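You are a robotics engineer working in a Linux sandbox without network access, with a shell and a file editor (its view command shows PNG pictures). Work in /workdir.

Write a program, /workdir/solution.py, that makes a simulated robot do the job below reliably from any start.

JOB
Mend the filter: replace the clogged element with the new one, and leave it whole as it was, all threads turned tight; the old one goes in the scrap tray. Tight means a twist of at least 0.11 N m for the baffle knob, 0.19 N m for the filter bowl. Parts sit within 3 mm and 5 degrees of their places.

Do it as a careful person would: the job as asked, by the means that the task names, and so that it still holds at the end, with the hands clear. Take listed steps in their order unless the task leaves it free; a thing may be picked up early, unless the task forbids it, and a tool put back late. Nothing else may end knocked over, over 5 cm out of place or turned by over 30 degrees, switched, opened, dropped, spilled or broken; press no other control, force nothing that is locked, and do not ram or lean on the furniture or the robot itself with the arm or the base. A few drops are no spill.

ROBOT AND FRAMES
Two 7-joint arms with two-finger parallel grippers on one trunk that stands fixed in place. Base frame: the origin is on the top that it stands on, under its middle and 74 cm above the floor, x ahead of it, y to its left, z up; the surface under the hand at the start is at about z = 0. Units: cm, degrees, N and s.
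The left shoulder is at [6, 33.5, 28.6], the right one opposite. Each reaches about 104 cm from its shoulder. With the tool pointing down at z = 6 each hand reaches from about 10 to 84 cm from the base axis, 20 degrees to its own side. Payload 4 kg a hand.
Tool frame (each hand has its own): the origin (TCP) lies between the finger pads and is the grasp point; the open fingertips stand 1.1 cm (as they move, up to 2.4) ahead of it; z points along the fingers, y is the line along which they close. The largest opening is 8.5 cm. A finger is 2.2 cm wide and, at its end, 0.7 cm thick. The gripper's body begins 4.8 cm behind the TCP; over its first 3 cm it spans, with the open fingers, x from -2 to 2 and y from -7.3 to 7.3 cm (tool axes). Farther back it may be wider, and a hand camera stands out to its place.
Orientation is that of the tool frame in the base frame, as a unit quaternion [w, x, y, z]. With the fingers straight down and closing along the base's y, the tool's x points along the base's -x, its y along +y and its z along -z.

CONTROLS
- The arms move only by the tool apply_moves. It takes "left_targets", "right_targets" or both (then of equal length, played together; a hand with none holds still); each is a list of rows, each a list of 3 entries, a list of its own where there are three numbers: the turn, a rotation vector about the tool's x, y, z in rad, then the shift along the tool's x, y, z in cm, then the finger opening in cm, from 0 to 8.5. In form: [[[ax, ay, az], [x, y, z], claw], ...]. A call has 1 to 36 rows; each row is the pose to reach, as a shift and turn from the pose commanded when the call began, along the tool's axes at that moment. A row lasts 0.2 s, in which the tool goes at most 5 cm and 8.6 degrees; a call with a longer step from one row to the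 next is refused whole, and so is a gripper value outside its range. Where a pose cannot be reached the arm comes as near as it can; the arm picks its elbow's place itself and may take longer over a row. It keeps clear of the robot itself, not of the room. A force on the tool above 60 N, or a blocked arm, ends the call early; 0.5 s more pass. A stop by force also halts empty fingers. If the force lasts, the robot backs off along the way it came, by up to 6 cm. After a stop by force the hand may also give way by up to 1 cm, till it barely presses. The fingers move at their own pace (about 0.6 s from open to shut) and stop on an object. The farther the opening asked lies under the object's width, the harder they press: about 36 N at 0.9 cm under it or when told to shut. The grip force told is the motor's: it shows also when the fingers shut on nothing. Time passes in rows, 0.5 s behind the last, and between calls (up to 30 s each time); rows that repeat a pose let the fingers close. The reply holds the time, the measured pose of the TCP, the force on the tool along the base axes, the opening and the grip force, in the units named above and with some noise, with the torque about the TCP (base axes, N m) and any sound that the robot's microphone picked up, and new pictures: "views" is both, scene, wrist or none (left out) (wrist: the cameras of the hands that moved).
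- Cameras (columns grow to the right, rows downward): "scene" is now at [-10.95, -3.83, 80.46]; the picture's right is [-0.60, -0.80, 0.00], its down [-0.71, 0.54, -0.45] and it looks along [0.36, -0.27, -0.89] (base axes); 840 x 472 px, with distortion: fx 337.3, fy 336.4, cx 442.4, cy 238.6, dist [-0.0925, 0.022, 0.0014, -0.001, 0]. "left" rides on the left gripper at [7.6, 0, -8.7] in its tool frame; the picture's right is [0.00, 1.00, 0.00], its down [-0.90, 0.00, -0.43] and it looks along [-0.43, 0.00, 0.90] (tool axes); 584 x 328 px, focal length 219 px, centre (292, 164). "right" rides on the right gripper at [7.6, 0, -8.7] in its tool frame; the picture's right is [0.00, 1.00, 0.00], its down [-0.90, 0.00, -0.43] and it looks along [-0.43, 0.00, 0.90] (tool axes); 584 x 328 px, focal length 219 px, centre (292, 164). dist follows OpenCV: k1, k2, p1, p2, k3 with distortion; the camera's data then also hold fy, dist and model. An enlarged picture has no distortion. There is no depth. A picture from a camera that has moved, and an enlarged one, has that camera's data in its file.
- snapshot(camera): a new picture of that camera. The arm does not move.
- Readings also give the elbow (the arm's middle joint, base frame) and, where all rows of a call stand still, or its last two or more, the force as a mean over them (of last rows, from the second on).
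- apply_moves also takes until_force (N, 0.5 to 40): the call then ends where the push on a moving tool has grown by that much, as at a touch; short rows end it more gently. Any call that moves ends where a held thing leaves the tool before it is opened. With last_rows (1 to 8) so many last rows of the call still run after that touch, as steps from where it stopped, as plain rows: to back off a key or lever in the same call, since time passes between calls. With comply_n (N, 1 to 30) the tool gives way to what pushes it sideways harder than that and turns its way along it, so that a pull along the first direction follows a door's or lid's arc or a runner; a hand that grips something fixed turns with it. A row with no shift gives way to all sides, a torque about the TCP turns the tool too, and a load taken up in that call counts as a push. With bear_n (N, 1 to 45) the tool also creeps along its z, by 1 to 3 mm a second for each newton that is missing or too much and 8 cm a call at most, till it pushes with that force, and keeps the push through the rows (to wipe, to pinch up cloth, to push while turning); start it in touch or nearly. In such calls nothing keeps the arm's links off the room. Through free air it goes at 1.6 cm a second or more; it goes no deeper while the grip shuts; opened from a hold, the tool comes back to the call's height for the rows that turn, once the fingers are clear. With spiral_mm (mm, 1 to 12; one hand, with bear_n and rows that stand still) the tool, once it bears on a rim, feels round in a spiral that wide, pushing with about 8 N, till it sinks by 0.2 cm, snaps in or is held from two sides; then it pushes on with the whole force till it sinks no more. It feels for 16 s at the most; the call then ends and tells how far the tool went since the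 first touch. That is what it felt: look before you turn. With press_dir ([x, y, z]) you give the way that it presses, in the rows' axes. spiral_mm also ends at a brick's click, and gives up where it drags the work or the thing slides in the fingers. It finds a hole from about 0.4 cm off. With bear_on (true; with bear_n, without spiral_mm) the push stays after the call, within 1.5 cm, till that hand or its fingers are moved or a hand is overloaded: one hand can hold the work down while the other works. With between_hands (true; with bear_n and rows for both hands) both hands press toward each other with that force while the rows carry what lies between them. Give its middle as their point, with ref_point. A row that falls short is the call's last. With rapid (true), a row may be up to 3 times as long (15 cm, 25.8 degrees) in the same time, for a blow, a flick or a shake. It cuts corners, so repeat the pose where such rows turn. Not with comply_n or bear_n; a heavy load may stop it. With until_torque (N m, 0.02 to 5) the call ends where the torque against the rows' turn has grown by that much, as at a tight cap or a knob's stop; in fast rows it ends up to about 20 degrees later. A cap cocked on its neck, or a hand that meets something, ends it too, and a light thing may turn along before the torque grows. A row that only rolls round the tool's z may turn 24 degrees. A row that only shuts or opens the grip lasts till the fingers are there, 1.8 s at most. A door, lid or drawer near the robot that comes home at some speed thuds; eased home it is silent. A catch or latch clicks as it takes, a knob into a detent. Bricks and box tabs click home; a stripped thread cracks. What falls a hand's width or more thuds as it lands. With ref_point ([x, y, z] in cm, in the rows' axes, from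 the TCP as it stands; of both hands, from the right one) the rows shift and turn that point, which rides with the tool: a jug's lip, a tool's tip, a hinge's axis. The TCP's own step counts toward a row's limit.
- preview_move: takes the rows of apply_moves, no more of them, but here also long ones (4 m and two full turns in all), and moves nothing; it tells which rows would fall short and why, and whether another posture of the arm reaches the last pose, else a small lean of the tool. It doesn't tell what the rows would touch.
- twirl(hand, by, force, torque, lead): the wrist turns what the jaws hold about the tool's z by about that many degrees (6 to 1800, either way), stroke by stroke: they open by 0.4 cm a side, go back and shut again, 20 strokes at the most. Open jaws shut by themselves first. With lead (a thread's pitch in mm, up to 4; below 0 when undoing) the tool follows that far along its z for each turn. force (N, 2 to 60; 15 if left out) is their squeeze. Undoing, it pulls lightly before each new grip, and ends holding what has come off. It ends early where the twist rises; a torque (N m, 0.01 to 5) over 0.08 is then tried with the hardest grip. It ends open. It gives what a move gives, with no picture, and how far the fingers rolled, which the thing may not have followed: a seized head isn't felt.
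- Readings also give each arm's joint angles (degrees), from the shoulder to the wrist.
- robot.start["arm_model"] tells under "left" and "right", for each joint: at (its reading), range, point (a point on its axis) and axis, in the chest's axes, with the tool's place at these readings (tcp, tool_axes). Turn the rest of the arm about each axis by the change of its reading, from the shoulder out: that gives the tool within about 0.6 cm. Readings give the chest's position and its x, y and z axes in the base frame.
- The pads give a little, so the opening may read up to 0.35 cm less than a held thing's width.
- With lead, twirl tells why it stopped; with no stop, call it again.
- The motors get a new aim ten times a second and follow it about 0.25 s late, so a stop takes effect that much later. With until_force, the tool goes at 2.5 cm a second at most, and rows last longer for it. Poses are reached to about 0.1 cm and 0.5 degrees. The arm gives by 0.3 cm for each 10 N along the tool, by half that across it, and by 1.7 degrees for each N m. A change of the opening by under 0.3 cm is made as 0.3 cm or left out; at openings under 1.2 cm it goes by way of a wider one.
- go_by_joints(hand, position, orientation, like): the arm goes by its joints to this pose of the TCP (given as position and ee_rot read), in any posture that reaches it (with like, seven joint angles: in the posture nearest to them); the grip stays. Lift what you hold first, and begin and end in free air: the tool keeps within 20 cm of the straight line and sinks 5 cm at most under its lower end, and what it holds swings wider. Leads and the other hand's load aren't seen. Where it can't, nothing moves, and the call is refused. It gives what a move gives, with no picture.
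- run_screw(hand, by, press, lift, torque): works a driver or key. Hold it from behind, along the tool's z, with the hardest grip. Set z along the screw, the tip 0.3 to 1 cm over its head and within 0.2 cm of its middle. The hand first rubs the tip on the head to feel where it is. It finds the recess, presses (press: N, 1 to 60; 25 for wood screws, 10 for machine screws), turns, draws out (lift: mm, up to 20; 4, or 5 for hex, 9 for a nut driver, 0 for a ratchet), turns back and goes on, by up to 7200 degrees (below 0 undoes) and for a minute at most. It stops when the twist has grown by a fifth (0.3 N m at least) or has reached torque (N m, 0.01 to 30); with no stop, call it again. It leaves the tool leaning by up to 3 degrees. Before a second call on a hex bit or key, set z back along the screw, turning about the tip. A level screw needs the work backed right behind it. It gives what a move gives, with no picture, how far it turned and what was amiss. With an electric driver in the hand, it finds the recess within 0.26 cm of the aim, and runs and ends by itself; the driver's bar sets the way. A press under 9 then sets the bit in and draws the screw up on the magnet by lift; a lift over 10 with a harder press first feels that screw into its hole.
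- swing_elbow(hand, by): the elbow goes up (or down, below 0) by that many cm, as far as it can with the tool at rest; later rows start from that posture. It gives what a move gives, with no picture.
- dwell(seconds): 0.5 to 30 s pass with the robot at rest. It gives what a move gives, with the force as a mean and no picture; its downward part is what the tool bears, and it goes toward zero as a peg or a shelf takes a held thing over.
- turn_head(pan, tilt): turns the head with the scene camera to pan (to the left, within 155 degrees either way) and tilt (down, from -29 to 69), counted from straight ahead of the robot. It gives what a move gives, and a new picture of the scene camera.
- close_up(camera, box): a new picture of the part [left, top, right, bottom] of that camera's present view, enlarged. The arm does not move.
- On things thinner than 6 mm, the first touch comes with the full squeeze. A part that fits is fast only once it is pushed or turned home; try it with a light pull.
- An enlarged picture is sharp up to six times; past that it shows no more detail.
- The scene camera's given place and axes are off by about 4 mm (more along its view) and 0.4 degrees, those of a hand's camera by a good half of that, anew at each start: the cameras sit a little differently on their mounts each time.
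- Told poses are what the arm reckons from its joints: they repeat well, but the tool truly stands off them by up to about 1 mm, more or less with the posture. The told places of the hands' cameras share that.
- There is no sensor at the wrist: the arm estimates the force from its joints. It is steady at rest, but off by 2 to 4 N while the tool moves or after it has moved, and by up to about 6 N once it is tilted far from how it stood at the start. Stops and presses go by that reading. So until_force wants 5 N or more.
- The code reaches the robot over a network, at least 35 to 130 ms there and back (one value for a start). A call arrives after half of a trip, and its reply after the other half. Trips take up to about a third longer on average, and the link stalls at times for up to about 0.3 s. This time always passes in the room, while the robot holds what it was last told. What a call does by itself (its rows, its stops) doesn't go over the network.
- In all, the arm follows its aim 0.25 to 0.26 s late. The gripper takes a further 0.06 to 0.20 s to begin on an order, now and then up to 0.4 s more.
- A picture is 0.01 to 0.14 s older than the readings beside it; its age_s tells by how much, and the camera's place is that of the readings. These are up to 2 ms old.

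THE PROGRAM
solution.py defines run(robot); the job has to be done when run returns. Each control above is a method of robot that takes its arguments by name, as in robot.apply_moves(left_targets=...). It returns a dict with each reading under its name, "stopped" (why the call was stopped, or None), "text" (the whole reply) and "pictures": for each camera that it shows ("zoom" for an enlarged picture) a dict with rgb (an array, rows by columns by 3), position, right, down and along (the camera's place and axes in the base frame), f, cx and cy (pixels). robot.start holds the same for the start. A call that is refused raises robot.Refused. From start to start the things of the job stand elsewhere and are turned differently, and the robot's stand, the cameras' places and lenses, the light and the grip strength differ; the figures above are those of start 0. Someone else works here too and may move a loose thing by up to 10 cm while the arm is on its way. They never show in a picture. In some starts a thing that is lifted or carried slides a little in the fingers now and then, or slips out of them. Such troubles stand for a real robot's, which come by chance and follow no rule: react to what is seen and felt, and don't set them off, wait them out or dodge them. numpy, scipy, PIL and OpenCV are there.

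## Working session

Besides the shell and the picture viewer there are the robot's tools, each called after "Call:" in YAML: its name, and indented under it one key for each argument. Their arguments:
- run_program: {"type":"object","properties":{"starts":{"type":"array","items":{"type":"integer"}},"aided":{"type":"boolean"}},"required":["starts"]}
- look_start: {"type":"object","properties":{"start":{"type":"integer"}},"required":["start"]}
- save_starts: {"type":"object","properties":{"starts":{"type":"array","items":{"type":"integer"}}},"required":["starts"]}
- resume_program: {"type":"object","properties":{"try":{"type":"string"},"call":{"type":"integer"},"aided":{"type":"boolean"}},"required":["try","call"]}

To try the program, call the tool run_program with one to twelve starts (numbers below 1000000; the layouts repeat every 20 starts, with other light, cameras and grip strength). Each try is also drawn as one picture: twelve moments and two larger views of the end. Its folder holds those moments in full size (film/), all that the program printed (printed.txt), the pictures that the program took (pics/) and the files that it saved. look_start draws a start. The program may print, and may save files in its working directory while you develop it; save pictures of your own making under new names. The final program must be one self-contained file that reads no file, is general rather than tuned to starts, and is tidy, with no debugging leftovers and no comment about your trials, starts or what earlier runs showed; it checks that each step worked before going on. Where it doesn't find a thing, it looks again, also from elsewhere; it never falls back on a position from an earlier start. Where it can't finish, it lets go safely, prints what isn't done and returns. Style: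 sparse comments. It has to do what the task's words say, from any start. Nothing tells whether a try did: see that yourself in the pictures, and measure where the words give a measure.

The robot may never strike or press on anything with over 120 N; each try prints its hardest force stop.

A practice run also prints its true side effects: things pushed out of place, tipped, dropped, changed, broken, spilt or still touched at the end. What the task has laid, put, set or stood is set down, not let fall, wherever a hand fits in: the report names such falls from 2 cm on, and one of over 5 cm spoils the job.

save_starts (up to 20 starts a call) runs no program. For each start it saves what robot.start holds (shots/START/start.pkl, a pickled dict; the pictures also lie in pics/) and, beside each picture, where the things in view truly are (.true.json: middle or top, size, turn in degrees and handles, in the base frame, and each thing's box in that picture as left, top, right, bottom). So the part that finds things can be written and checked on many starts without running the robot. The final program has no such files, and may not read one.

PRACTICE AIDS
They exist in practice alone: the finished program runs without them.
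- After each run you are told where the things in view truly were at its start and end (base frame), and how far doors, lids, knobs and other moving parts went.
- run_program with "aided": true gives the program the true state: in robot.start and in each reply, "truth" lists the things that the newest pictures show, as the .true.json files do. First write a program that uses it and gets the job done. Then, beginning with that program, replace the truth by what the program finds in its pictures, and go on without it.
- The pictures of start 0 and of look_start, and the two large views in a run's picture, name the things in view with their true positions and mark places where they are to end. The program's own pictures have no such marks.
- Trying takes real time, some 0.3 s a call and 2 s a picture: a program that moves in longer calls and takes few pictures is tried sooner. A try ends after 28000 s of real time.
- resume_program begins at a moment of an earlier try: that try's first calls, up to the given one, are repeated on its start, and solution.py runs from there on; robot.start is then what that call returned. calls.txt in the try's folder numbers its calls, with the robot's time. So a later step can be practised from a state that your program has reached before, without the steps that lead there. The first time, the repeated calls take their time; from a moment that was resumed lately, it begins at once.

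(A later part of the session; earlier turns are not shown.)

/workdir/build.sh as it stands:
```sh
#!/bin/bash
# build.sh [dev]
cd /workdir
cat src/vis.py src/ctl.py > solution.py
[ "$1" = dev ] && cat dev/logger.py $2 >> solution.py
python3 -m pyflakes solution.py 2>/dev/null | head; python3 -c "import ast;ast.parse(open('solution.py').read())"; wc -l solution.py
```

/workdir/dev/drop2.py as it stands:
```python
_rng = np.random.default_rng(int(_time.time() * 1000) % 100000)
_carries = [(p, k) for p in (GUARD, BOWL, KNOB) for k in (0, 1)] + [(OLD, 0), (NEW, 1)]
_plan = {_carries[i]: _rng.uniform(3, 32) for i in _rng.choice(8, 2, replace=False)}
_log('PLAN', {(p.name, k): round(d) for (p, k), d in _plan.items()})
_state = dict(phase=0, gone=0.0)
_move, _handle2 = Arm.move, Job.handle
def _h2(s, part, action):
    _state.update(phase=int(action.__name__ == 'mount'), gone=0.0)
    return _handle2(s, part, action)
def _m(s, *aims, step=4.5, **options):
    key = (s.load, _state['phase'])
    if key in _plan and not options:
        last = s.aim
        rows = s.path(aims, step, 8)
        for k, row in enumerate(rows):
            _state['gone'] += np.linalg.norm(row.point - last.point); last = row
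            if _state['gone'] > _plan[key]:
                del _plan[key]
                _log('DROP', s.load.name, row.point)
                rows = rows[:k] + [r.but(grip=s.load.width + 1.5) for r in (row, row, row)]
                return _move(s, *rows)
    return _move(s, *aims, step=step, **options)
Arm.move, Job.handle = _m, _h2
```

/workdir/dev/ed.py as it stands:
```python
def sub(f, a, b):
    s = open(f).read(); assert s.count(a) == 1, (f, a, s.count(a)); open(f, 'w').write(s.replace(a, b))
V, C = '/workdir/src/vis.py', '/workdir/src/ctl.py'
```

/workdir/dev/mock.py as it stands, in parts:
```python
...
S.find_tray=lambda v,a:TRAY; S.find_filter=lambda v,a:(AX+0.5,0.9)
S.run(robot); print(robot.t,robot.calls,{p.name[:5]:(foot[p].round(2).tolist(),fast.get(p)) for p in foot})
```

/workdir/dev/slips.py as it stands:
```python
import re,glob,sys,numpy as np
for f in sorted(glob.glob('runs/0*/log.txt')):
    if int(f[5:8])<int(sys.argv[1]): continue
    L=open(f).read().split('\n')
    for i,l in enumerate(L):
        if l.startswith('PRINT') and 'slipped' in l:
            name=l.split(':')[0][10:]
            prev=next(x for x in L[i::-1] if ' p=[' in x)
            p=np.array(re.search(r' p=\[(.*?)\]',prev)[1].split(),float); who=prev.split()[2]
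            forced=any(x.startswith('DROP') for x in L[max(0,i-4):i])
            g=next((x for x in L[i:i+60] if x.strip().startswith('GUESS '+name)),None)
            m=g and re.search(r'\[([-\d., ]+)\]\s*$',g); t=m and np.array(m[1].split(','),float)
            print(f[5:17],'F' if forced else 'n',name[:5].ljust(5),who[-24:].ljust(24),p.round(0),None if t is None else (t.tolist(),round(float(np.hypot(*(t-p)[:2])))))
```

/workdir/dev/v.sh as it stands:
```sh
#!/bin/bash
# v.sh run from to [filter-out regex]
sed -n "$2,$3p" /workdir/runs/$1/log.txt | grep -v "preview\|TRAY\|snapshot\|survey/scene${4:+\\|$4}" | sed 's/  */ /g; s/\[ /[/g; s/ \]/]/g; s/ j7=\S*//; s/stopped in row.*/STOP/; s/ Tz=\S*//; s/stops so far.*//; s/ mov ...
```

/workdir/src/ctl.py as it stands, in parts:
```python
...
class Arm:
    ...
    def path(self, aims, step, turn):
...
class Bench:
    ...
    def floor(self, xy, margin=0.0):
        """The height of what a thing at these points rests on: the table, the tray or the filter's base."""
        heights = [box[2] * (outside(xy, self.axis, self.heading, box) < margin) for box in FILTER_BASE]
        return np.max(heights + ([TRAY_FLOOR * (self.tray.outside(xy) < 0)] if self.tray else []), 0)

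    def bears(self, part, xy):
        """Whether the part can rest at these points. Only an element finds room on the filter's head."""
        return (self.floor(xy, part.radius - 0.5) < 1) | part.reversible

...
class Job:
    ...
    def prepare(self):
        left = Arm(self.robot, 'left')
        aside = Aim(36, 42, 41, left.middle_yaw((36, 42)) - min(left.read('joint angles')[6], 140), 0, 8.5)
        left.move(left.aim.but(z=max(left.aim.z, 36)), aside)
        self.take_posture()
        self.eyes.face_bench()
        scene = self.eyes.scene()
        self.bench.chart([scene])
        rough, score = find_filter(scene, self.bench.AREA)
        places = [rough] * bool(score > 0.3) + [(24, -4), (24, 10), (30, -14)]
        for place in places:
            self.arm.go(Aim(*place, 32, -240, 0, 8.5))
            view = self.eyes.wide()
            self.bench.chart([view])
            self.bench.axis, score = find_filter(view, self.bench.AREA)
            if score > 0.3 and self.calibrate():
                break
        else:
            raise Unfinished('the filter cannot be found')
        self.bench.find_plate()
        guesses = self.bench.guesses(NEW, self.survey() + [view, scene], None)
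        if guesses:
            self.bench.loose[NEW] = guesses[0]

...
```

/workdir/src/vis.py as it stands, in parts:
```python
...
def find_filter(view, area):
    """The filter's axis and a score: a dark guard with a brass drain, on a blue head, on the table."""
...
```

```bash
cd /workdir && python3 - <<'E'
import sys; sys.path.insert(0,'dev')
from ed import *
sub(C,"self.floor(xy, part.radius - 0.5) < 1","self.floor(xy, 0.6 * part.radius) < 1")
sub(C,"        rough, score = find_filter(scene, self.bench.AREA)\n","        ahead = self.bench.AREA[self.bench.AREA[:, 0] > 6]\n        rough, score = find_filter(scene, ahead)\n")
sub(C,"find_filter(view, self.bench.AREA)","find_filter(view, ahead)")
E
./build.sh && sed 's/^S.run(robot)/_r=S.Job.route\ndef r(s,g,low=False):\n    x=_r(s,g,low)\n    if low: print(s.arm.load.name,[(round(a.x),round(a.y),round(a.z,1),round(a.yaw)) for a in x])\n    return x\nS.Job.route=r\nS.run(robot)/' dev/mock.py > /tmp/m2.py && python3 /tmp/m2.py 0 | sed 's/np.float64//g; s/, /,/g'
```

```text
1340 solution.py
guard [(21,-2,21.5,-150),(28,-2,21.5,-150),(28,-2,12.3,-150),(30,-2,12.3,-150),(30,-2,11.5,-150),(32,-2,11.5,-150),(32,-2,9.2,-150),(34,-2,9.2,-150),(34,-2,(9.2),-150)]
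bowl [(21,-2,18.9,55),(21,4,18.9,-48),(21,4,12.3,-48),(22,7,12.3,-82),(22,7,9.2,-82),(22,11,9.2,-150),(22,11,(9.2),-150)]
knob [(21,-2,15.6,55),(24,1,15.6,-2),(24,1,14.4,-2),(25,2,14.4,-14),(25,2,10.6,-14),(26,3,10.6,-36),(26,3,9.2,-36),(27,3,9.2,-48),(27,3,8.6,-48),(29,5,8.6,-82),(29,5,8.2,-82),(30,6,8.2,-93),(30,6,7.7,-93),(32,8,7.7,-127),(32,8,6.4,-127),(33,9,6.4,-150),(33,9,(6.4),-150)]
clogged element [(21,-2,16.5,-150),(23,-5,16.5,-150),(23,-5,15.1,-150),(24,-7,15.1,-150),(24,-7,12.2,-150),(31,-19,12.2,-150),(31,-19,(12.2),-150)]
clogged element [(31,-19,7.7,-150),(31,-19,7.7,-150),(31,-19,(7.7),-150)]
new element [(12,10,6.8,-150),(15,6,6.8,-150),(15,6,9.2,-150),(17,4,9.2,-150),(17,4,10.4,-150),(18,3,10.4,-150),(18,3,15.1,-150),(19,1,15.1,-150),(19,1,16.5,-150),(21,-2,16.5,-150),(21,-2,(17.0),-150)]
knob [(33,9,6.9,-150),(30,7,6.9,-150),(30,7,7.7,-150),(29,5,7.7,-150),(29,5,8.7,-150),(26,3,8.7,-150),(26,3,9.5,-150),(25,2,9.5,-150),(25,2,15.6,-150),(21,-2,15.6,-150),(21,-2,(16.1),-150)]
bowl [(22,11,8.7,-150),(22,7,8.7,-150),(22,7,12.1,-150),(22,5,12.1,-150),(22,5,18.7,-150),(21,-2,18.7,-150),(21,-2,(19.2),-150)]
guard [(34,-2,8.7,-150),(32,-2,8.7,-150),(32,-2,11.5,-150),(30,-2,11.5,-150),(30,-2,12.3,-150),(28,-2,12.3,-150),(28,-2,21.4,-150),(21,-2,21.4,-150),(21,-2,(21.9),-150)]
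The filter is mended.
531.3561018423467 293 {'clogg': ([31.0,-19.0,0.4],None),'knob': ([21.0,-2.0,9.6],1),'bowl': ([21.0,-2.0,4.6],1),'guard': ([21.0,-2.0,4.6],1),'new e': ([21.0,-2.0,6.0],None)}
```

```bash
cd /workdir && ./build.sh dev dev/drop2.py
```

```text
1430 solution.py
```

Call:
run_program:
  starts: [360,361,365,376,379,362,368,371]
  aided: true

```text
start 360: the program ran to its end; ended at 726 s after 478 calls; force stops 0; side effects: none; picture: runs/021_start360/film.png
truly, at the start (base frame, cm): new element middle [40.1, 0.9, 1.8], turned -91.0 degrees; baffle knob middle [26.0, -2.0, 10.4], turned -90.0 degrees; filter bowl middle [26.0, -2.0, 9.2], turned -90.0 degrees; bowl guard middle [26.0, -2.0, 8.8], turned -90.0 degrees; scrap tray top [12.7, -3.9, 0.4], turned -112.0 degrees; leaflet middle [57.7, -5.3, 13.3], turned -86.0 degrees; push-in bulb middle [45.5, 33.1, 3.2], turned -90.0 degrees
truly, at the end (base frame, cm): new element middle [26.0, -2.1, 7.8], turned 132.0 degrees; baffle knob middle [26.0, -2.0, 10.4], turned 169.0 degrees; filter bowl middle [26.0, -2.0, 9.2], turned -20.0 degrees; bowl guard middle [26.0, -2.0, 8.8], turned 147.0 degrees; clogged element middle [12.9, -3.7, 2.2], turned -90.0 degrees; scrap tray top [12.7, -3.9, 0.4], turned -112.0 degrees; scrap tray middle [12.7, -3.9, 1.4], turned -112.0 degrees; leaflet middle [57.8, -5.3, 13.3], turned -86.0 degrees; push-in bulb middle [45.5, 44.7, 3.2], turned -90.0 degrees; push-in bulb middle [45.5, 38.9, 3.2], turned -90.0 degrees; push-in bulb middle [45.5, 50.5, 3.2], turned -90.0 degrees; push-in bulb middle [45.5, 33.1, 3.2], turned -90.0 degrees; socket sleeve middle [38.8, 44.4, 1.3], turned -90.0 degrees; socket sleeve middle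 [39.1, 38.6, 1.3], turned -90.0 degrees; socket sleeve middle [38.5, 50.2, 1.3], turned -90.0 degrees; spacer ring middle [33.2, 39.1, 0.5], turned -90.0 degrees
The guard: it slipped out of the fingers.
The guard: something is in the way of the fingers.
The knob: the fingers did not close on it.
The guard: it was askew in the fingers.
The guard: it was askew in the fingers.
The filter is mended.
time 725.7

start 361: the program ran to its end; ended at 643 s after 417 calls; force stops 0; side effects: none; picture: runs/021_start361/film.png
truly, at the start (base frame, cm): new element middle [28.8, 5.7, 1.8], turned 101.0 degrees; baffle knob middle [21.0, 3.0, 10.4], turned -90.0 degrees; filter bowl middle [21.0, 3.0, 9.2], turned -90.0 degrees; bowl guard middle [21.0, 3.0, 8.8], turned -90.0 degrees; scrap tray top [22.3, -15.2, 0.4], turned -105.0 degrees; leaflet middle [52.0, -2.7, 13.3], turned -74.0 degrees; scrap tray middle [22.3, -15.2, 1.4], turned -105.0 degrees; push-in bulb middle [40.5, 38.1, 3.2], turned -90.0 degrees; socket sleeve middle [34.4, 37.8, 1.3], turned -90.0 degrees
truly, at the end (base frame, cm): 
The clogged element: it slipped out of the fingers.
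The clogged element: it slipped out of the fingers.
The knob: it slipped out of the fingers.
The filter is mended.
time 643.4

start 365: the program ran to its end; ended at 816 s after 609 calls; force stops 0; side effects: none; picture: runs/021_start365/film.png
truly, at the start (base frame, cm): new element middle [36.7, 1.1, 1.8], turned 42.0 degrees; baffle knob middle [26.0, -7.0, 10.4], turned -90.0 degrees; filter bowl middle [26.0, -7.0, 9.2], turned -90.0 degrees; bowl guard middle [26.0, -7.0, 8.8], turned -90.0 degrees; clogged element middle [26.0, -7.0, 7.8], turned -90.0 degrees; scrap tray top [29.2, -24.0, 0.4], turned -83.0 degrees; scrap tray middle [29.2, -24.0, 1.4], turned -83.0 degrees; leaflet middle [55.4, -10.8, 13.3], turned -85.0 degrees; push-in bulb middle [45.5, 28.1, 3.2], turned -90.0 degrees
truly, at the end (base frame, cm): new element middle [26.1, -7.0, 7.8], turned 73.0 degrees; baffle knob middle [26.0, -7.0, 10.4], turned 145.0 degrees; filter bowl middle [26.0, -7.0, 9.2], turned -29.0 degrees; bowl guard middle [26.0, -7.0, 8.8], turned -85.0 degrees; clogged element middle [28.5, -24.4, 2.2], turned -104.0 degrees; scrap tray top [29.2, -24.0, 0.4], turned -83.0 degrees; scrap tray middle [29.2, -24.0, 1.4], turned -83.0 degrees; leaflet middle [55.4, -10.8, 13.3], turned -85.0 degrees; push-in bulb middle [45.5, 39.7, 3.2], turned -90.0 degrees; push-in bulb middle [45.5, 45.5, 3.2], turned -90.0 degrees; push-in bulb middle [45.5, 33.9, 3.2], turned -90.0 degrees; socket sleeve middle [38.8, 39.4, 1.3], turned -90.0 degrees; socket sleeve middle [38.5, 45.2, 1.3], turned -90.0 degrees; socket sleeve middle [39.1, 33.6, 1.3], turned -90.0 degrees; spacer ring middle [31.6, 39.8, 0.5], turned -90.0 degrees; spacer ring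 middle [30.5, 45.5, 0.5], turned -90.0 degrees
The knob: it slipped out of the fingers.
The guard: it slipped out of the fingers.
The guard: the fingers did not close on it.
The guard: the fingers did not close on it.
The guard: the fingers did not close on it.
The guard: the fingers did not close on it.
The guard: the fingers did not close on it.
The guard: it slipped out of the fingers.
The guard: it was askew in the fingers.
The filter is mended.
time 816.1

start 376: the program ran to its end; ended at 602 s after 372 calls; force stops 0; side effects: none; picture: runs/021_start376/film.png
truly, at the start (base frame, cm): new element middle [32.7, 5.6, 1.8], turned 122.0 degrees; filter bowl middle [26.0, -2.0, 9.2], turned -90.0 degrees; bowl guard middle [26.0, -2.0, 8.8], turned -90.0 degrees; scrap tray top [26.0, -26.1, 0.4], turned -106.0 degrees; leaflet middle [54.4, -3.5, 13.3], turned -82.0 degrees; scrap tray middle [26.0, -26.1, 1.4], turned -106.0 degrees; push-in bulb middle [45.5, 33.1, 3.2], turned -90.0 degrees; socket sleeve middle [39.4, 32.8, 1.3], turned -90.0 degrees; push-in bulb middle [45.5, 38.9, 3.2], turned -90.0 degrees
truly, at the end (base frame, cm): swirl ring middle [26.0, -2.0, 5.3], turned -90.0 degrees; new element middle [25.9, -2.0, 7.8], turned -155.0 degrees; baffle knob middle [26.0, -2.0, 10.4], turned 130.0 degrees; filter bowl middle [26.0, -2.0, 9.2], turned -18.0 degrees; bowl guard middle [26.0, -2.0, 8.8], turned -91.0 degrees; clogged element middle [26.1, -26.1, 2.2], turned -90.0 degrees; scrap tray top [26.0, -26.1, 0.4], turned -106.0 degrees; leaflet middle [54.4, -3.5, 13.3], turned -82.0 degrees; scrap tray middle [26.0, -26.1, 1.4], turned -106.0 degrees; push-in bulb middle [45.5, 44.7, 3.2], turned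 -90.0 degrees; push-in bulb middle [45.5, 38.9, 3.2], turned -90.0 degrees; push-in bulb middle [45.5, 50.5, 3.2], turned -90.0 degrees; push-in bulb middle [45.5, 33.1, 3.2], turned -90.0 degrees; socket sleeve middle [38.8, 44.4, 1.3], turned -90.0 degrees; socket sleeve middle [39.1, 38.6, 1.3], turned -90.0 degrees; socket sleeve middle [38.5, 50.2, 1.3], turned -90.0 degrees
The guard: it slipped out of the fingers.
The new element: it slipped out of the fingers.
The filter is mended.
time 601.7

start 379: the program ran to its end; ended at 654 s after 386 calls; force stops 0; side effects: none; picture: runs/021_start379/film.png
truly, at the start (base frame, cm): new element middle [30.1, 15.2, 1.8], turned 180.0 degrees; filter bowl middle [21.0, 3.0, 9.2], turned -90.0 degrees; bowl guard middle [21.0, 3.0, 8.8], turned -90.0 degrees; scrap tray top [28.1, -15.8, 0.4], turned -92.0 degrees; push-in bulb middle [40.5, 38.1, 3.2], turned -90.0 degrees; socket sleeve middle [34.4, 37.8, 1.3], turned -90.0 degrees; leaflet middle [55.4, 0.8, 13.3], turned -84.0 degrees; push-in bulb middle [40.5, 43.9, 3.2], turned -90.0 degrees; socket sleeve middle [34.1, 43.6, 1.3], turned -90.0 degrees; scrap tray middle [28.1, -15.8, 1.4], turned -92.0 degrees; push-in bulb middle [40.5, 49.7, 3.2], turned -90.0 degrees; spacer ring middle [28.2, 44.1, 0.5], turned -90.0 degrees; socket sleeve middle [33.8, 49.4, 1.3], turned -90.0 degrees; push-in bulb middle [40.5, 55.5, 3.2], turned -90.0 degrees; spacer ring middle [26.6, 49.8, 0.5], turned -90.0 degrees
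truly, at the end (base frame, cm): swirl ring middle [21.0, 3.0, 5.3], turned -91.0 degrees; new element middle [21.1, 3.0, 7.8], turned 178.0 degrees; baffle knob middle [21.0, 3.0, 10.4], turned -180.0 degrees; filter bowl middle [21.0, 3.0, 9.2], turned -27.0 degrees; bowl guard middle [21.0, 3.0, 8.8], turned -87.0 degrees; clogged element middle [28.7, -15.9, 2.2], turned -90.0 degrees; scrap tray top [28.1, -15.8, 0.4], turned -92.0 degrees; scrap tray middle [28.1, -15.8, 1.4], turned -92.0 degrees; push-in bulb middle [40.5, 43.9, 3.2], turned -90.0 degrees; push-in bulb middle [40.5, 38.1, 3.2], turned -90.0 degrees; push-in bulb middle [40.5, 49.7, 3.2], turned -90.0 degrees; leaflet middle [55.4, 0.8, 13.3], turned -84.0 degrees; socket sleeve middle [34.1, 43.6, 1.3], turned -90.0 degrees; socket sleeve middle [34.4, 37.8, 1.3], turned -90.0 degrees; push-in bulb middle [40.5, 55.5, 3.2], turned -90.0 degrees; socket sleeve middle [33.8, 49.4, 1.3], turned -90.0 degrees
The knob: it slipped out of the fingers.
The guard: it slipped out of the fingers.
The filter is mended.
time 653.7

start 362: the program ran to its end; ended at 626 s after 390 calls; force stops 0; side effects: none; picture: runs/021_start362/film.png
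truly, at the start (base frame, cm): new element middle [12.1, 15.9, 1.8], turned -77.0 degrees; filter bowl middle [21.0, 3.0, 9.2], turned -90.0 degrees; bowl guard middle [21.0, 3.0, 8.8], turned -90.0 degrees; scrap tray top [17.6, -14.5, 0.4], turned -85.0 degrees; leaflet middle [51.4, 10.2, 13.3], turned -73.0 degrees; push-in bulb middle [40.5, 38.1, 3.2], turned -90.0 degrees; socket sleeve middle [34.4, 37.8, 1.3], turned -90.0 degrees; push-in bulb middle [40.5, 43.9, 3.2], turned -90.0 degrees; socket sleeve middle [34.1, 43.6, 1.3], turned -90.0 degrees; push-in bulb middle [40.5, 49.7, 3.2], turned -90.0 degrees; spacer ring middle [28.2, 44.1, 0.5], turned -90.0 degrees; socket sleeve middle [33.8, 49.4, 1.3], turned -90.0 degrees; scrap tray middle [17.6, -14.5, 1.4], turned -85.0 degrees; push-in bulb middle [40.5, 55.5, 3.2], turned -90.0 degrees; spacer ring middle [26.6, 49.8, 0.5], turned -90.0 degrees
truly, at the end (base frame, cm): baffle knob middle [21.0, 3.0, 10.4], turned -174.0 degrees; filter bowl middle [21.0, 3.0, 9.2], turned -28.0 degrees; bowl guard middle [21.0, 3.0, 8.8], turned -93.0 degrees; clogged element middle [17.5, -14.7, 2.2], turned -89.0 degrees; scrap tray top [17.6, -14.5, 0.4], turned -85.0 degrees; scrap tray middle [17.6, -14.5, 1.4], turned -85.0 degrees; leaflet middle [51.4, 10.2, 13.3], turned -73.0 degrees; push-in bulb middle [40.5, 43.9, 3.2], turned -90.0 degrees; push-in bulb middle [40.5, 38.1, 3.2], turned -90.0 degrees; push-in bulb middle [40.5, 49.7, 3.2], turned -90.0 degrees; socket sleeve middle [34.1, 43.6, 1.3], turned -90.0 degrees; socket sleeve middle [34.4, 37.8, 1.3], turned -90.0 degrees; push-in bulb middle [40.5, 55.5, 3.2], turned -90.0 degrees; socket sleeve middle [33.8, 49.4, 1.3], turned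 -90.0 degrees; spacer ring middle [28.2, 44.1, 0.5], turned -90.0 degrees; socket sleeve middle [33.5, 55.2, 1.3], turned -90.0 degrees
The new element: it slipped out of the fingers.
The knob: it slipped out of the fingers.
The filter is mended.
time 626.1

start 368: the program ran to its end; ended at 606 s after 394 calls; force stops 0; side effects: none; picture: runs/021_start368/film.png
truly, at the start (base frame, cm): new element middle [29.1, 10.8, 1.8], turned 111.0 degrees; filter bowl middle [26.0, -2.0, 9.2], turned -90.0 degrees; bowl guard middle [26.0, -2.0, 8.8], turned -90.0 degrees; clogged element middle [26.0, -2.0, 7.8], turned -90.0 degrees; scrap tray top [33.4, -25.3, 0.4], turned -123.0 degrees; leaflet middle [55.8, 2.0, 13.3], turned -101.0 degrees; push-in bulb middle [45.5, 33.1, 3.2], turned -90.0 degrees; socket sleeve middle [39.4, 32.8, 1.3], turned -90.0 degrees; scrap tray middle [33.4, -25.3, 1.4], turned -123.0 degrees; push-in bulb middle [45.5, 38.9, 3.2], turned -90.0 degrees; socket sleeve middle [39.1, 38.6, 1.3], turned -90.0 degrees; spacer ring middle [33.2, 39.1, 0.5], turned -90.0 degrees; push-in bulb middle [45.5, 44.7, 3.2], turned -90.0 degrees; socket sleeve middle [38.8, 44.4, 1.3], turned -90.0 degrees
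truly, at the end (base frame, cm): swirl ring middle [26.0, -2.0, 5.3], turned -90.0 degrees; new element middle [26.0, -2.0, 7.8], turned 111.0 degrees; baffle knob middle [26.0, -2.0, 10.4], turned -40.0 degrees; filter bowl middle [26.0, -2.0, 9.2], turned -19.0 degrees; bowl guard middle [26.0, -2.0, 8.8], turned -91.0 degrees; clogged element middle [33.5, -24.7, 2.2], turned -90.0 degrees; scrap tray top [33.4, -25.3, 0.4], turned -123.0 degrees; leaflet middle [55.8, 2.0, 13.3], turned -101.0 degrees; scrap tray middle [33.4, -25.3, 1.4], turned -123.0 degrees; push-in bulb middle [45.5, 44.7, 3.2], turned -90.0 degrees; push-in bulb middle [45.5, 38.9, 3.2], turned -90.0 degrees; push-in bulb middle [45.5, 50.5, 3.2], turned -90.0 degrees; push-in bulb middle [45.5, 33.1, 3.2], turned -90.0 degrees; socket sleeve middle [38.8, 44.4, 1.3], turned -90.0 degrees; socket sleeve middle [39.1, 38.6, 1.3], turned -90.0 degrees; socket sleeve middle [38.5, 50.2, 1.3], turned -90.0 degrees
The knob: it slipped out of the fingers.
The knob: it slipped out of the fingers.
The filter is mended.
time 606.2

start 371: the program ran to its end; ended at 649 s after 431 calls; force stops 0; side effects: none; picture: runs/021_start371/film.png
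truly, at the start (base frame, cm): new element middle [17.7, 10.1, 1.8], turned -106.0 degrees; baffle knob middle [26.0, -2.0, 10.4], turned -90.0 degrees; filter bowl middle [26.0, -2.0, 9.2], turned -90.0 degrees; bowl guard middle [26.0, -2.0, 8.8], turned -90.0 degrees; scrap tray top [25.9, -19.8, 0.4], turned -94.0 degrees; leaflet middle [54.6, 1.4, 13.3], turned -85.0 degrees; scrap tray middle [25.9, -19.8, 1.4], turned -94.0 degrees; push-in bulb middle [45.5, 33.1, 3.2], turned -90.0 degrees; socket sleeve middle [39.4, 32.8, 1.3], turned -90.0 degrees; push-in bulb middle [45.5, 38.9, 3.2], turned -90.0 degrees; socket sleeve middle [39.1, 38.6, 1.3], turned -90.0 degrees; spacer ring middle [33.2, 39.1, 0.5], turned -90.0 degrees
truly, at the end (base frame, cm): swirl ring middle [26.0, -2.0, 5.3], turned -90.0 degrees; new element middle [26.0, -2.0, 7.8], turned -105.0 degrees; baffle knob middle [26.0, -2.0, 10.4], turned -80.0 degrees; filter bowl middle [26.0, -2.0, 9.2], turned 72.0 degrees; bowl guard middle [26.0, -2.0, 8.8], turned -91.0 degrees; clogged element middle [25.7, -20.3, 2.2], turned -89.0 degrees; scrap tray top [25.9, -19.8, 0.4], turned -94.0 degrees; scrap tray middle [25.9, -19.8, 1.4], turned -94.0 degrees; leaflet middle [54.6, 1.4, 13.3], turned -85.0 degrees; push-in bulb middle [45.5, 44.7, 3.2], turned -90.0 degrees; push-in bulb middle [45.5, 38.9, 3.2], turned -90.0 degrees; push-in bulb middle [45.5, 50.5, 3.2], turned -90.0 degrees; push-in bulb middle [45.5, 33.1, 3.2], turned -90.0 degrees; socket sleeve middle [38.8, 44.4, 1.3], turned -90.0 degrees; socket sleeve middle [39.1, 38.6, 1.3], turned -90.0 degrees; socket sleeve middle [38.5, 50.2, 1.3], turned -90.0 degrees
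The knob: it slipped out of the fingers.
The bowl: it slipped out of the fingers.
The bowl: it was askew in the fingers.
The filter is mended.
time 648.7
```

View /workdir/runs/021_start361/film.png

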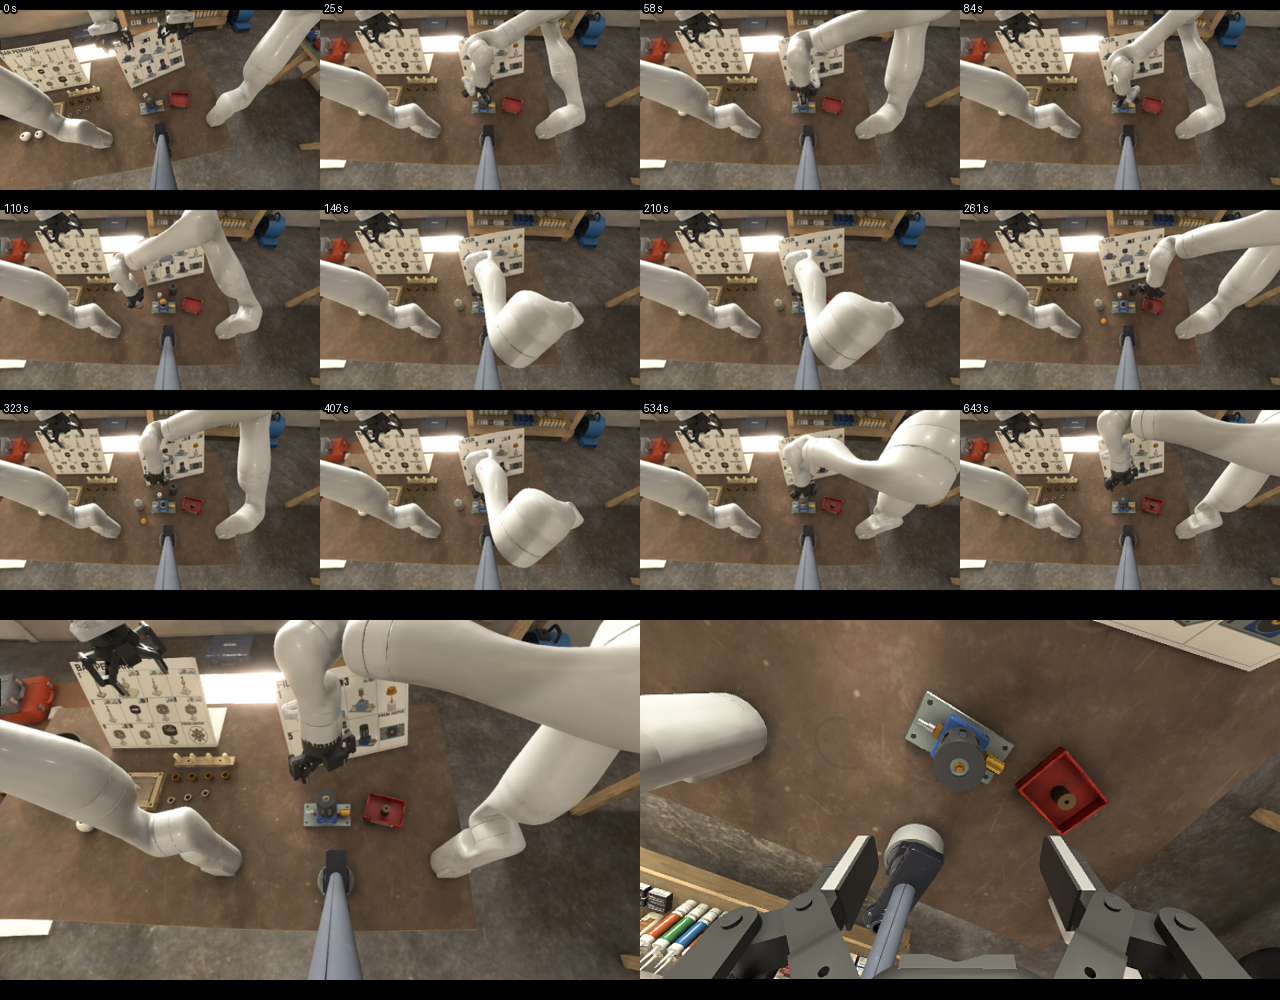

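```bash
cd /workdir; python3 dev/slips.py 21; for r in 360 365; do grep -n "PRINT\|==\|DROP" runs/021_start$r/log.txt | cut -c1-70; done
```

```text
021_start360 F guard set_down/travel/_m       [32. -7. 20.] ([38.4, -3.8, 2.8], 8)
021_start361 F clogg scrap/travel/_m          [ 22. -11.  12.] ([22.3, -13.9, 1.8], 2)
021_start361 n clogg set_down/travel/_m       [ 23. -15.   7.] ([21.2, -15.4, 2.2], 2)
021_start361 F knob  put_on/travel/_m         [16. 11.  6.] ([12.0, 15.0, 0.8], 6)
021_start362 F new e put_on/travel/_m         [19.  6. 15.] ([28.9, 23.9, 1.8], 20)
021_start362 F knob  put_on/travel/_m         [27. -7. 13.] ([26.1, -6.6, 0.8], 1)
021_start365 F knob  put_on/travel/_m         [19.  7.  6.] ([18.7, 7.8, 0.8], 1)
021_start365 F guard put_on/travel/_m         [26.  6. 12.] ([7.5, 3.2, 2.8], 19)
021_start365 n guard set_down/travel/_m       [18.  4. 10.] ([19.2, 6.9, 2.8], 4)
021_start368 F knob  set_down/travel/_m       [33.  4.  8.] ([32.5, 4.6, 0.8], 1)
021_start368 F knob  put_on/travel/_m         [32. -1. 11.] ([32.3, -1.2, 0.8], 1)
021_start371 F knob  set_down/travel/_m       [ 35. -12.  14.] ([34.5, -12.5, 0.8], 1)
021_start371 F bowl  put_on/travel/_m         [28. -3. 19.] ([39.0, 3.1, 2.4], 13)
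021_start376 n guard take_off/_m              [26. -2. 18.] None
021_start376 F new e put_on/travel/_m         [29.  2. 17.] ([34.5, 21.4, 1.8], 20)
021_start379 F knob  set_down/travel/_m       [13. 14.  7.] ([12.9, 13.5, 0.8], 0)
021_start379 F guard put_on/travel/_m         [21. 12. 12.] ([21.1, 14.6, 4.2], 2)
19:== guard park stroke None axis [26.   -1.97] shift [-0.01  0.14 -0.
31:DROP guard [31.5  -6.98 19.85]
33:PRINT The guard: it slipped out of the fingers.
57:PRINT The guard: something is in the way of the fingers.
95:== bowl park stroke [-272.38   47.62] axis [26.   -1.97] shift [-0.
137:== knob park stroke [-272.38   47.62] axis [26.   -1.97] shift [-0
204:== clogged element scrap stroke [-272.38   47.62] axis [26.   -1.9
234:== new element mount stroke [-272.38   47.62] axis [26.   -1.97] s
261:== knob mount stroke [-272.38   47.62] axis [26.   -1.97] shift [-
282:PRINT The knob: the fingers did not close on it.
381:== bowl mount stroke [-272.38   47.62] axis [26.   -1.97] shift [-
427:== guard mount stroke [-272.38   47.62] axis [26.   -1.97] shift [
468:PRINT The guard: it was askew in the fingers.
513:PRINT The guard: it was askew in the fingers.
556:PRINT The filter is mended.
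19:== guard park stroke None axis [25.98 -7.08] shift [-0.03 -0.01 -0.
43:== bowl park stroke [-277.1   42.9] axis [25.98 -7.08] shift [-0.03
81:== knob park stroke [-277.1   42.9] axis [25.98 -7.08] shift [-0.03
147:== clogged element scrap stroke [-277.1   42.9] axis [25.98 -7.08]
178:== new element mount stroke [-277.1   42.9] axis [25.98 -7.08] shi
209:== knob mount stroke [-277.1   42.9] axis [25.98 -7.08] shift [-0.
234:DROP knob [18.78  6.77  5.8 ]
236:PRINT The knob: it slipped out of the fingers.
321:== bowl mount stroke [-277.1   42.9] axis [25.98 -7.08] shift [-0.
372:== guard mount stroke [-277.1   42.9] axis [25.98 -7.08] shift [-0
389:DROP guard [25.98  6.15 11.6 ]
391:PRINT The guard: it slipped out of the fingers.
425:PRINT The guard: the fingers did not close on it.
460:PRINT The guard: the fingers did not close on it.
498:PRINT The guard: the fingers did not close on it.
536:PRINT The guard: the fingers did not close on it.
555:PRINT The guard: the fingers did not close on it.
593:PRINT The guard: it slipped out of the fingers.
638:PRINT The guard: it was askew in the fingers.
679:PRINT The filter is mended.
```

```bash
cd /workdir && W=170 dev/v.sh 021_start365 392 462 "FIT knob" | grep -v close_up; echo ......;  W=170 dev/v.sh 021_start365 540 600 | grep -v close_up
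```

```text
341 t=535.3 recover/let_go/_m p=[25.83 6.16 11.77] yaw=-149 F=[1. 0.6 0.9] w=6.88 g=0.1 
342 t=536.3 _h/recover/_m p=[25.87 6.15 14.38] yaw=-149 F=[0.2 1.3 1.] w=6.88 g=0.1 
346 t=537.9 locate/travel/_m p=[25.79 6.17 16.08] yaw=-134 F=[0.4 1.6 3.2] w=7.88 g=0.0 
 GUESS guard [([33.2, 12.0], 0, 0.34), ([7.7, -0.5], 90, 0.29), ([38.8, 4.0], 0, 0.2), ([25.6, -35.1], 90, 0.17)] [7.5, 3.2, 2.8]
 GUESS guard [([33.2, 12.0], 0, 0.34), ([7.7, -0.5], 90, 0.29), ([38.8, 4.0], 0, 0.2), ([25.6, -35.1], 90, 0.17)] [7.5, 3.2, 2.8]
350 t=540.6 examine/travel/_m p=[33.06 12.08 12.79] yaw=-150 F=[0.4 -0.3 0.6] w=7.88 g=0.0 
 CHOSE None
353 t=543.1 examine/travel/_m p=[8.26 3.41 12.9] yaw=-149 F=[0.1 -0.8 1.6] w=7.88 g=0.1 
354 t=543.8 examine/travel/_m p=[8.52 3.65 12.79] yaw=-150 F=[0.5 -0.3 1.8] w=7.88 g=0.0 
 FIT guard foot=[6.97 7.34 2.85] tilt=90.0 score=0.54 fill=1.00 err=[0.06 -0.02 0.05] ttilt=90 tyaw=-172.0
 FIT guard foot=[7. 7.35 2.85] tilt=90.0 score=0.54 fill=1.00 err=[0.06 -0.01 0.05] ttilt=90 tyaw=-172.0
 CHOSE (array([6.97, 7.34, 2.85]), 90, -82, 0.54)
369 t=552.0 pick_up/travel/_m p=[7.38 4.9 12.74] yaw=73 F=[0.7 -0.6 2.] w=7.88 g=0.1 
370 t=552.8 pick_up/reach_down/_m p=[7.38 4.9 12.75] yaw=73 F=[0.6 -0.5 2.] w=7.88 g=0.1 
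371 t=557.0 pick_up/reach_down/lower/_m p=[7.35 4.88 3.82] yaw=73 F=[0.5 -1. 1.9] w=7.88 g=0.2  
372 t=558.1 pick_up/grasp/_m p=[7.97 4.71 3.99] yaw=74 F=[10.6 -3.3 6.2] w=6.14 g=42.8 
PRINT The guard: the fingers did not close on it.
373 t=559.3 recover/let_go/_m p=[7.37 4.91 3.97] yaw=73 F=[0.6 1.4 2.2] w=7.36 g=0.1 
374 t=561.2 _h/recover/_m p=[7.39 4.9 14.32] yaw=73 F=[0.4 -1.3 0.4] w=7.36 g=0.0 
389 t=564.5 free_wrist/take_posture/_m p=[25.11 4.88 41.9] yaw=73 F=[0. 0.5 1.3] w=7.36 g=0.0 
390 t=574.3 _h/free_wrist/take_posture/go_by_joints p=[36.01 -13.95 40.] yaw=-150 F=[0.8 1.2 0.9] w=7.36 g=0.0 {'hand': 'right', 'position': [36, -14, 40], 'orientation':
394 t=578.3 locate/travel/_m p=[7.58 3.18 15.91] yaw=-150 F=[2.4 -0.8 1.3] w=7.96 g=0.1 
 GUESS guard [([8.7, -0.9], 90, 0.56), ([8.3, 4.4], 90, 0.41), ([4.0, -12.8], 0, 0.29), ([7.2, -0.0], 0, 0.28)] [7.8, 3.0, 2.8]
398 t=580.0 examine/travel/_m p=[8.07 3.16 12.64] yaw=-150 F=[2.1 -0.1 1.7] w=7.96 g=0.1 
 FIT guard foot=[7.7 7.16 2.85] tilt=90.0 score=0.54 fill=0.98 err=[-0.05 -0.04 0.05] ttilt=90 tyaw=-179.0
 FIT guard foot=[7.7 7.16 2.85] tilt=90.0 score=0.54 fill=0.98 err=[-0.05 -0.04 0.05] ttilt=90 tyaw=-179.0
 CHOSE (array([7.7 , 7.16, 2.85]), 90, -89, 0.54)
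403 t=587.4 pick_up/travel/_m p=[7.84 4.68 12.74] yaw=66 F=[-0.6 0.1 2.] w=7.96 g=0.2 
404 t=588.2 pick_up/reach_down/_m p=[7.84 4.68 12.75] yaw=66 F=[-0.6 0. 2.] w=7.96 g=0.1 
405 t=592.3 pick_up/reach_down/lower/_m p=[7.88 4.66 3.73] yaw=66 F=[1.1 0.2 0.2] w=7.96 g=0.2  
406 t=593.3 pick_up/grasp/_m p=[8.45 4.46 3.87] yaw=67 F=[13.8 -5.5 5.6] w=6.29 g=43.4 
PRINT The guard: the fingers did not close on it.
407 t=594.6 recover/let_go/_m p=[7.87 4.62 3.78] yaw=66 F=[1.6 -0.5 1.3] w=7.47 g=0.1 
408 t=596.6 _h/recover/_m p=[7.8 4.64 14.24] yaw=66 F=[-0.1 0. 1.1] w=7.47 g=0.1 
......
 GUESS guard [([9.7, -2.9], 90, 0.71), ([11.6, 8.0], 0, 0.45), ([7.2, -0.0], 0, 0.39), ([4.8, -14.0], 0, 0.28)] [10.3, 1.2, 2.8]
486 t=665.0 examine/travel/_m p=[10.41 1.23 12.8] yaw=-150 F=[0.1 0.6 1.5] w=7.92 g=0.0 
 FIT guard foot=[9.11 -2.83 2.85] tilt=90.0 score=0.48 fill=1.00 err=[-0.01 0. 0.05] ttilt=90 tyaw=164.0
 FIT guard foot=[11.4 5.21 2.85] tilt=90.0 score=0.55 fill=1.00 err=[-0.03 -0.03 0.05] ttilt=90 tyaw=164.0
 FIT guard foot=[9.11 -2.83 2.85] tilt=90.0 score=0.48 fill=1.00 err=[-0.01 0. 0.05] ttilt=90 tyaw=164.0
 FIT guard foot=[11.4 5.21 2.85] tilt=90.0 score=0.55 fill=1.00 err=[-0.03 -0.03 0.05] ttilt=90 tyaw=164.0
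 CHOSE (array([11.4 , 5.21, 2.85]), 90, -106, 0.55)
489 t=670.8 pick_up/travel/_m p=[10.28 1.12 12.81] yaw=4 F=[1.2 0.9 0.4] w=7.92 g=0.1 right hand out of reach, approached as far as the arm can: row 21 (row 21: the arm w
490 t=671.6 pick_up/reach_down/_m p=[10.28 1.12 12.8] yaw=4 F=[1.2 0.8 0.4] w=7.92 g=0.0 right hand out of reach, approached as far as the arm can: row 1 (row 1: the arm 
491 t=672.3 pick_up/reach_down/lower/_m p=[10.28 1.12 12.8] yaw=4 F=[1. 0.9 0.4] w=7.92 g=0.1  right hand out of reach, approached as far as the arm can: row 1 (row 1: th
492 t=673.6 pick_up/grasp/_m p=[10.27 1.12 12.8] yaw=4 F=[0.8 1. 0.1] w=4.59 g=0.0 
PRINT The guard: the fingers did not close on it.
493 t=674.9 recover/let_go/_m p=[10.27 1.12 12.8] yaw=4 F=[1. 1.1 0.3] w=6.92 g=0.1 
494 t=675.7 _h/recover/_m p=[10.28 1.21 14.28] yaw=4 F=[2.1 -0.4 -1.2] w=6.92 g=0.1 
503 t=678.5 free_wrist/take_posture/_m p=[24.91 1.18 42.03] yaw=4 F=[2.4 1. 0.4] w=6.92 g=0.1 
504 t=683.8 _h/free_wrist/take_posture/go_by_joints p=[35.97 -14.02 40.03] yaw=-150 F=[1. 0.4 1.7] w=6.92 g=0.0 {'hand': 'right', 'position': [36, -14, 40], 'orientation'
508 t=688.1 locate/travel/_m p=[10.42 1.16 15.99] yaw=-150 F=[0.8 0.1 1.4] w=7.92 g=0.0 
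 GUESS guard [([9.7, -2.9], 90, 0.72), ([10.4, 2.9], 90, 0.42), ([7.2, -0.0], 0, 0.39), ([6.0, -16.4], 0, 0.26)] [10.3, 1.2, 2.8]
512 t=689.8 examine/travel/_m p=[10.47 1.16 12.73] yaw=-150 F=[-0.6 0.4 2.1] w=7.92 g=0.1 
 FIT guard foot=[9.15 -2.86 2.85] tilt=90.0 score=0.49 fill=1.00 err=[0.01 -0.02 0.05] ttilt=90 tyaw=164.0
 FIT guard foot=[11.4 5.23 2.85] tilt=90.0 score=0.55 fill=1.00 err=[-0.03 -0.02 0.05] ttilt=90 tyaw=164.0
 FIT guard foot=[9.15 -2.86 2.85] tilt=90.0 score=0.49 fill=1.00 err=[0.01 -0.02 0.05] ttilt=90 tyaw=164.0
 FIT guard foot=[11.4 5.23 2.85] tilt=90.0 score=0.55 fill=1.00 err=[-0.03 -0.02 0.05] ttilt=90 tyaw=164.0
 CHOSE (array([11.4 , 5.23, 2.85]), 90, -106, 0.55)
515 t=696.4 pick_up/travel/_m p=[10.18 1.13 12.78] yaw=9 F=[0.4 1.6 2.1] w=7.92 g=0.1 right hand out of reach, approached as far as the arm can: row 22 (row 22: the arm w
516 t=698.1 pick_up/reach_down/_m p=[10.18 1.02 12.73] yaw=49 F=[-0.7 -1.1 0.7] w=7.92 g=0.2 
517 t=702.3 pick_up/reach_down/lower/_m p=[10.13 1.07 3.8] yaw=49 F=[1.5 0. 2.1] w=7.92 g=0.0  
518 t=703.5 pick_up/grasp/_m p=[10.12 1.04 3.8] yaw=49 F=[1.4 -0.4 2.7] w=5.59 g=37.5 
519 t=705.2 pick_up/lower/_m p=[10.22 1.05 6.8] yaw=49 F=[0.3 -1.2 -0.2] w=5.59 g=37.4  
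 FIT guard foot=[13.17 4.36 5.87] tilt=91.0 score=0.42 fill=0.79 err=[-0.08 -0.11 -0.] ttilt=90 tyaw=138.0
528 t=708.5 set_down/travel/_m p=[17.78 3.6 9.56] yaw=9 F=[1.5 -0.5 0.8] w=4.59 g=0.0 STOP
PRINT The guard: it slipped out of the fingers.
529 t=709.8 recover/let_go/_m p=[17.79 3.61 9.56] yaw=9 F=[1.1 -0.4 0.8] w=6.92 g=0.0 
530 t=711.2 _h/recover/_m p=[17.8 3.59 14.34] yaw=9 F=[1.6 0.5 0.9] w=6.92 g=0.0 
```

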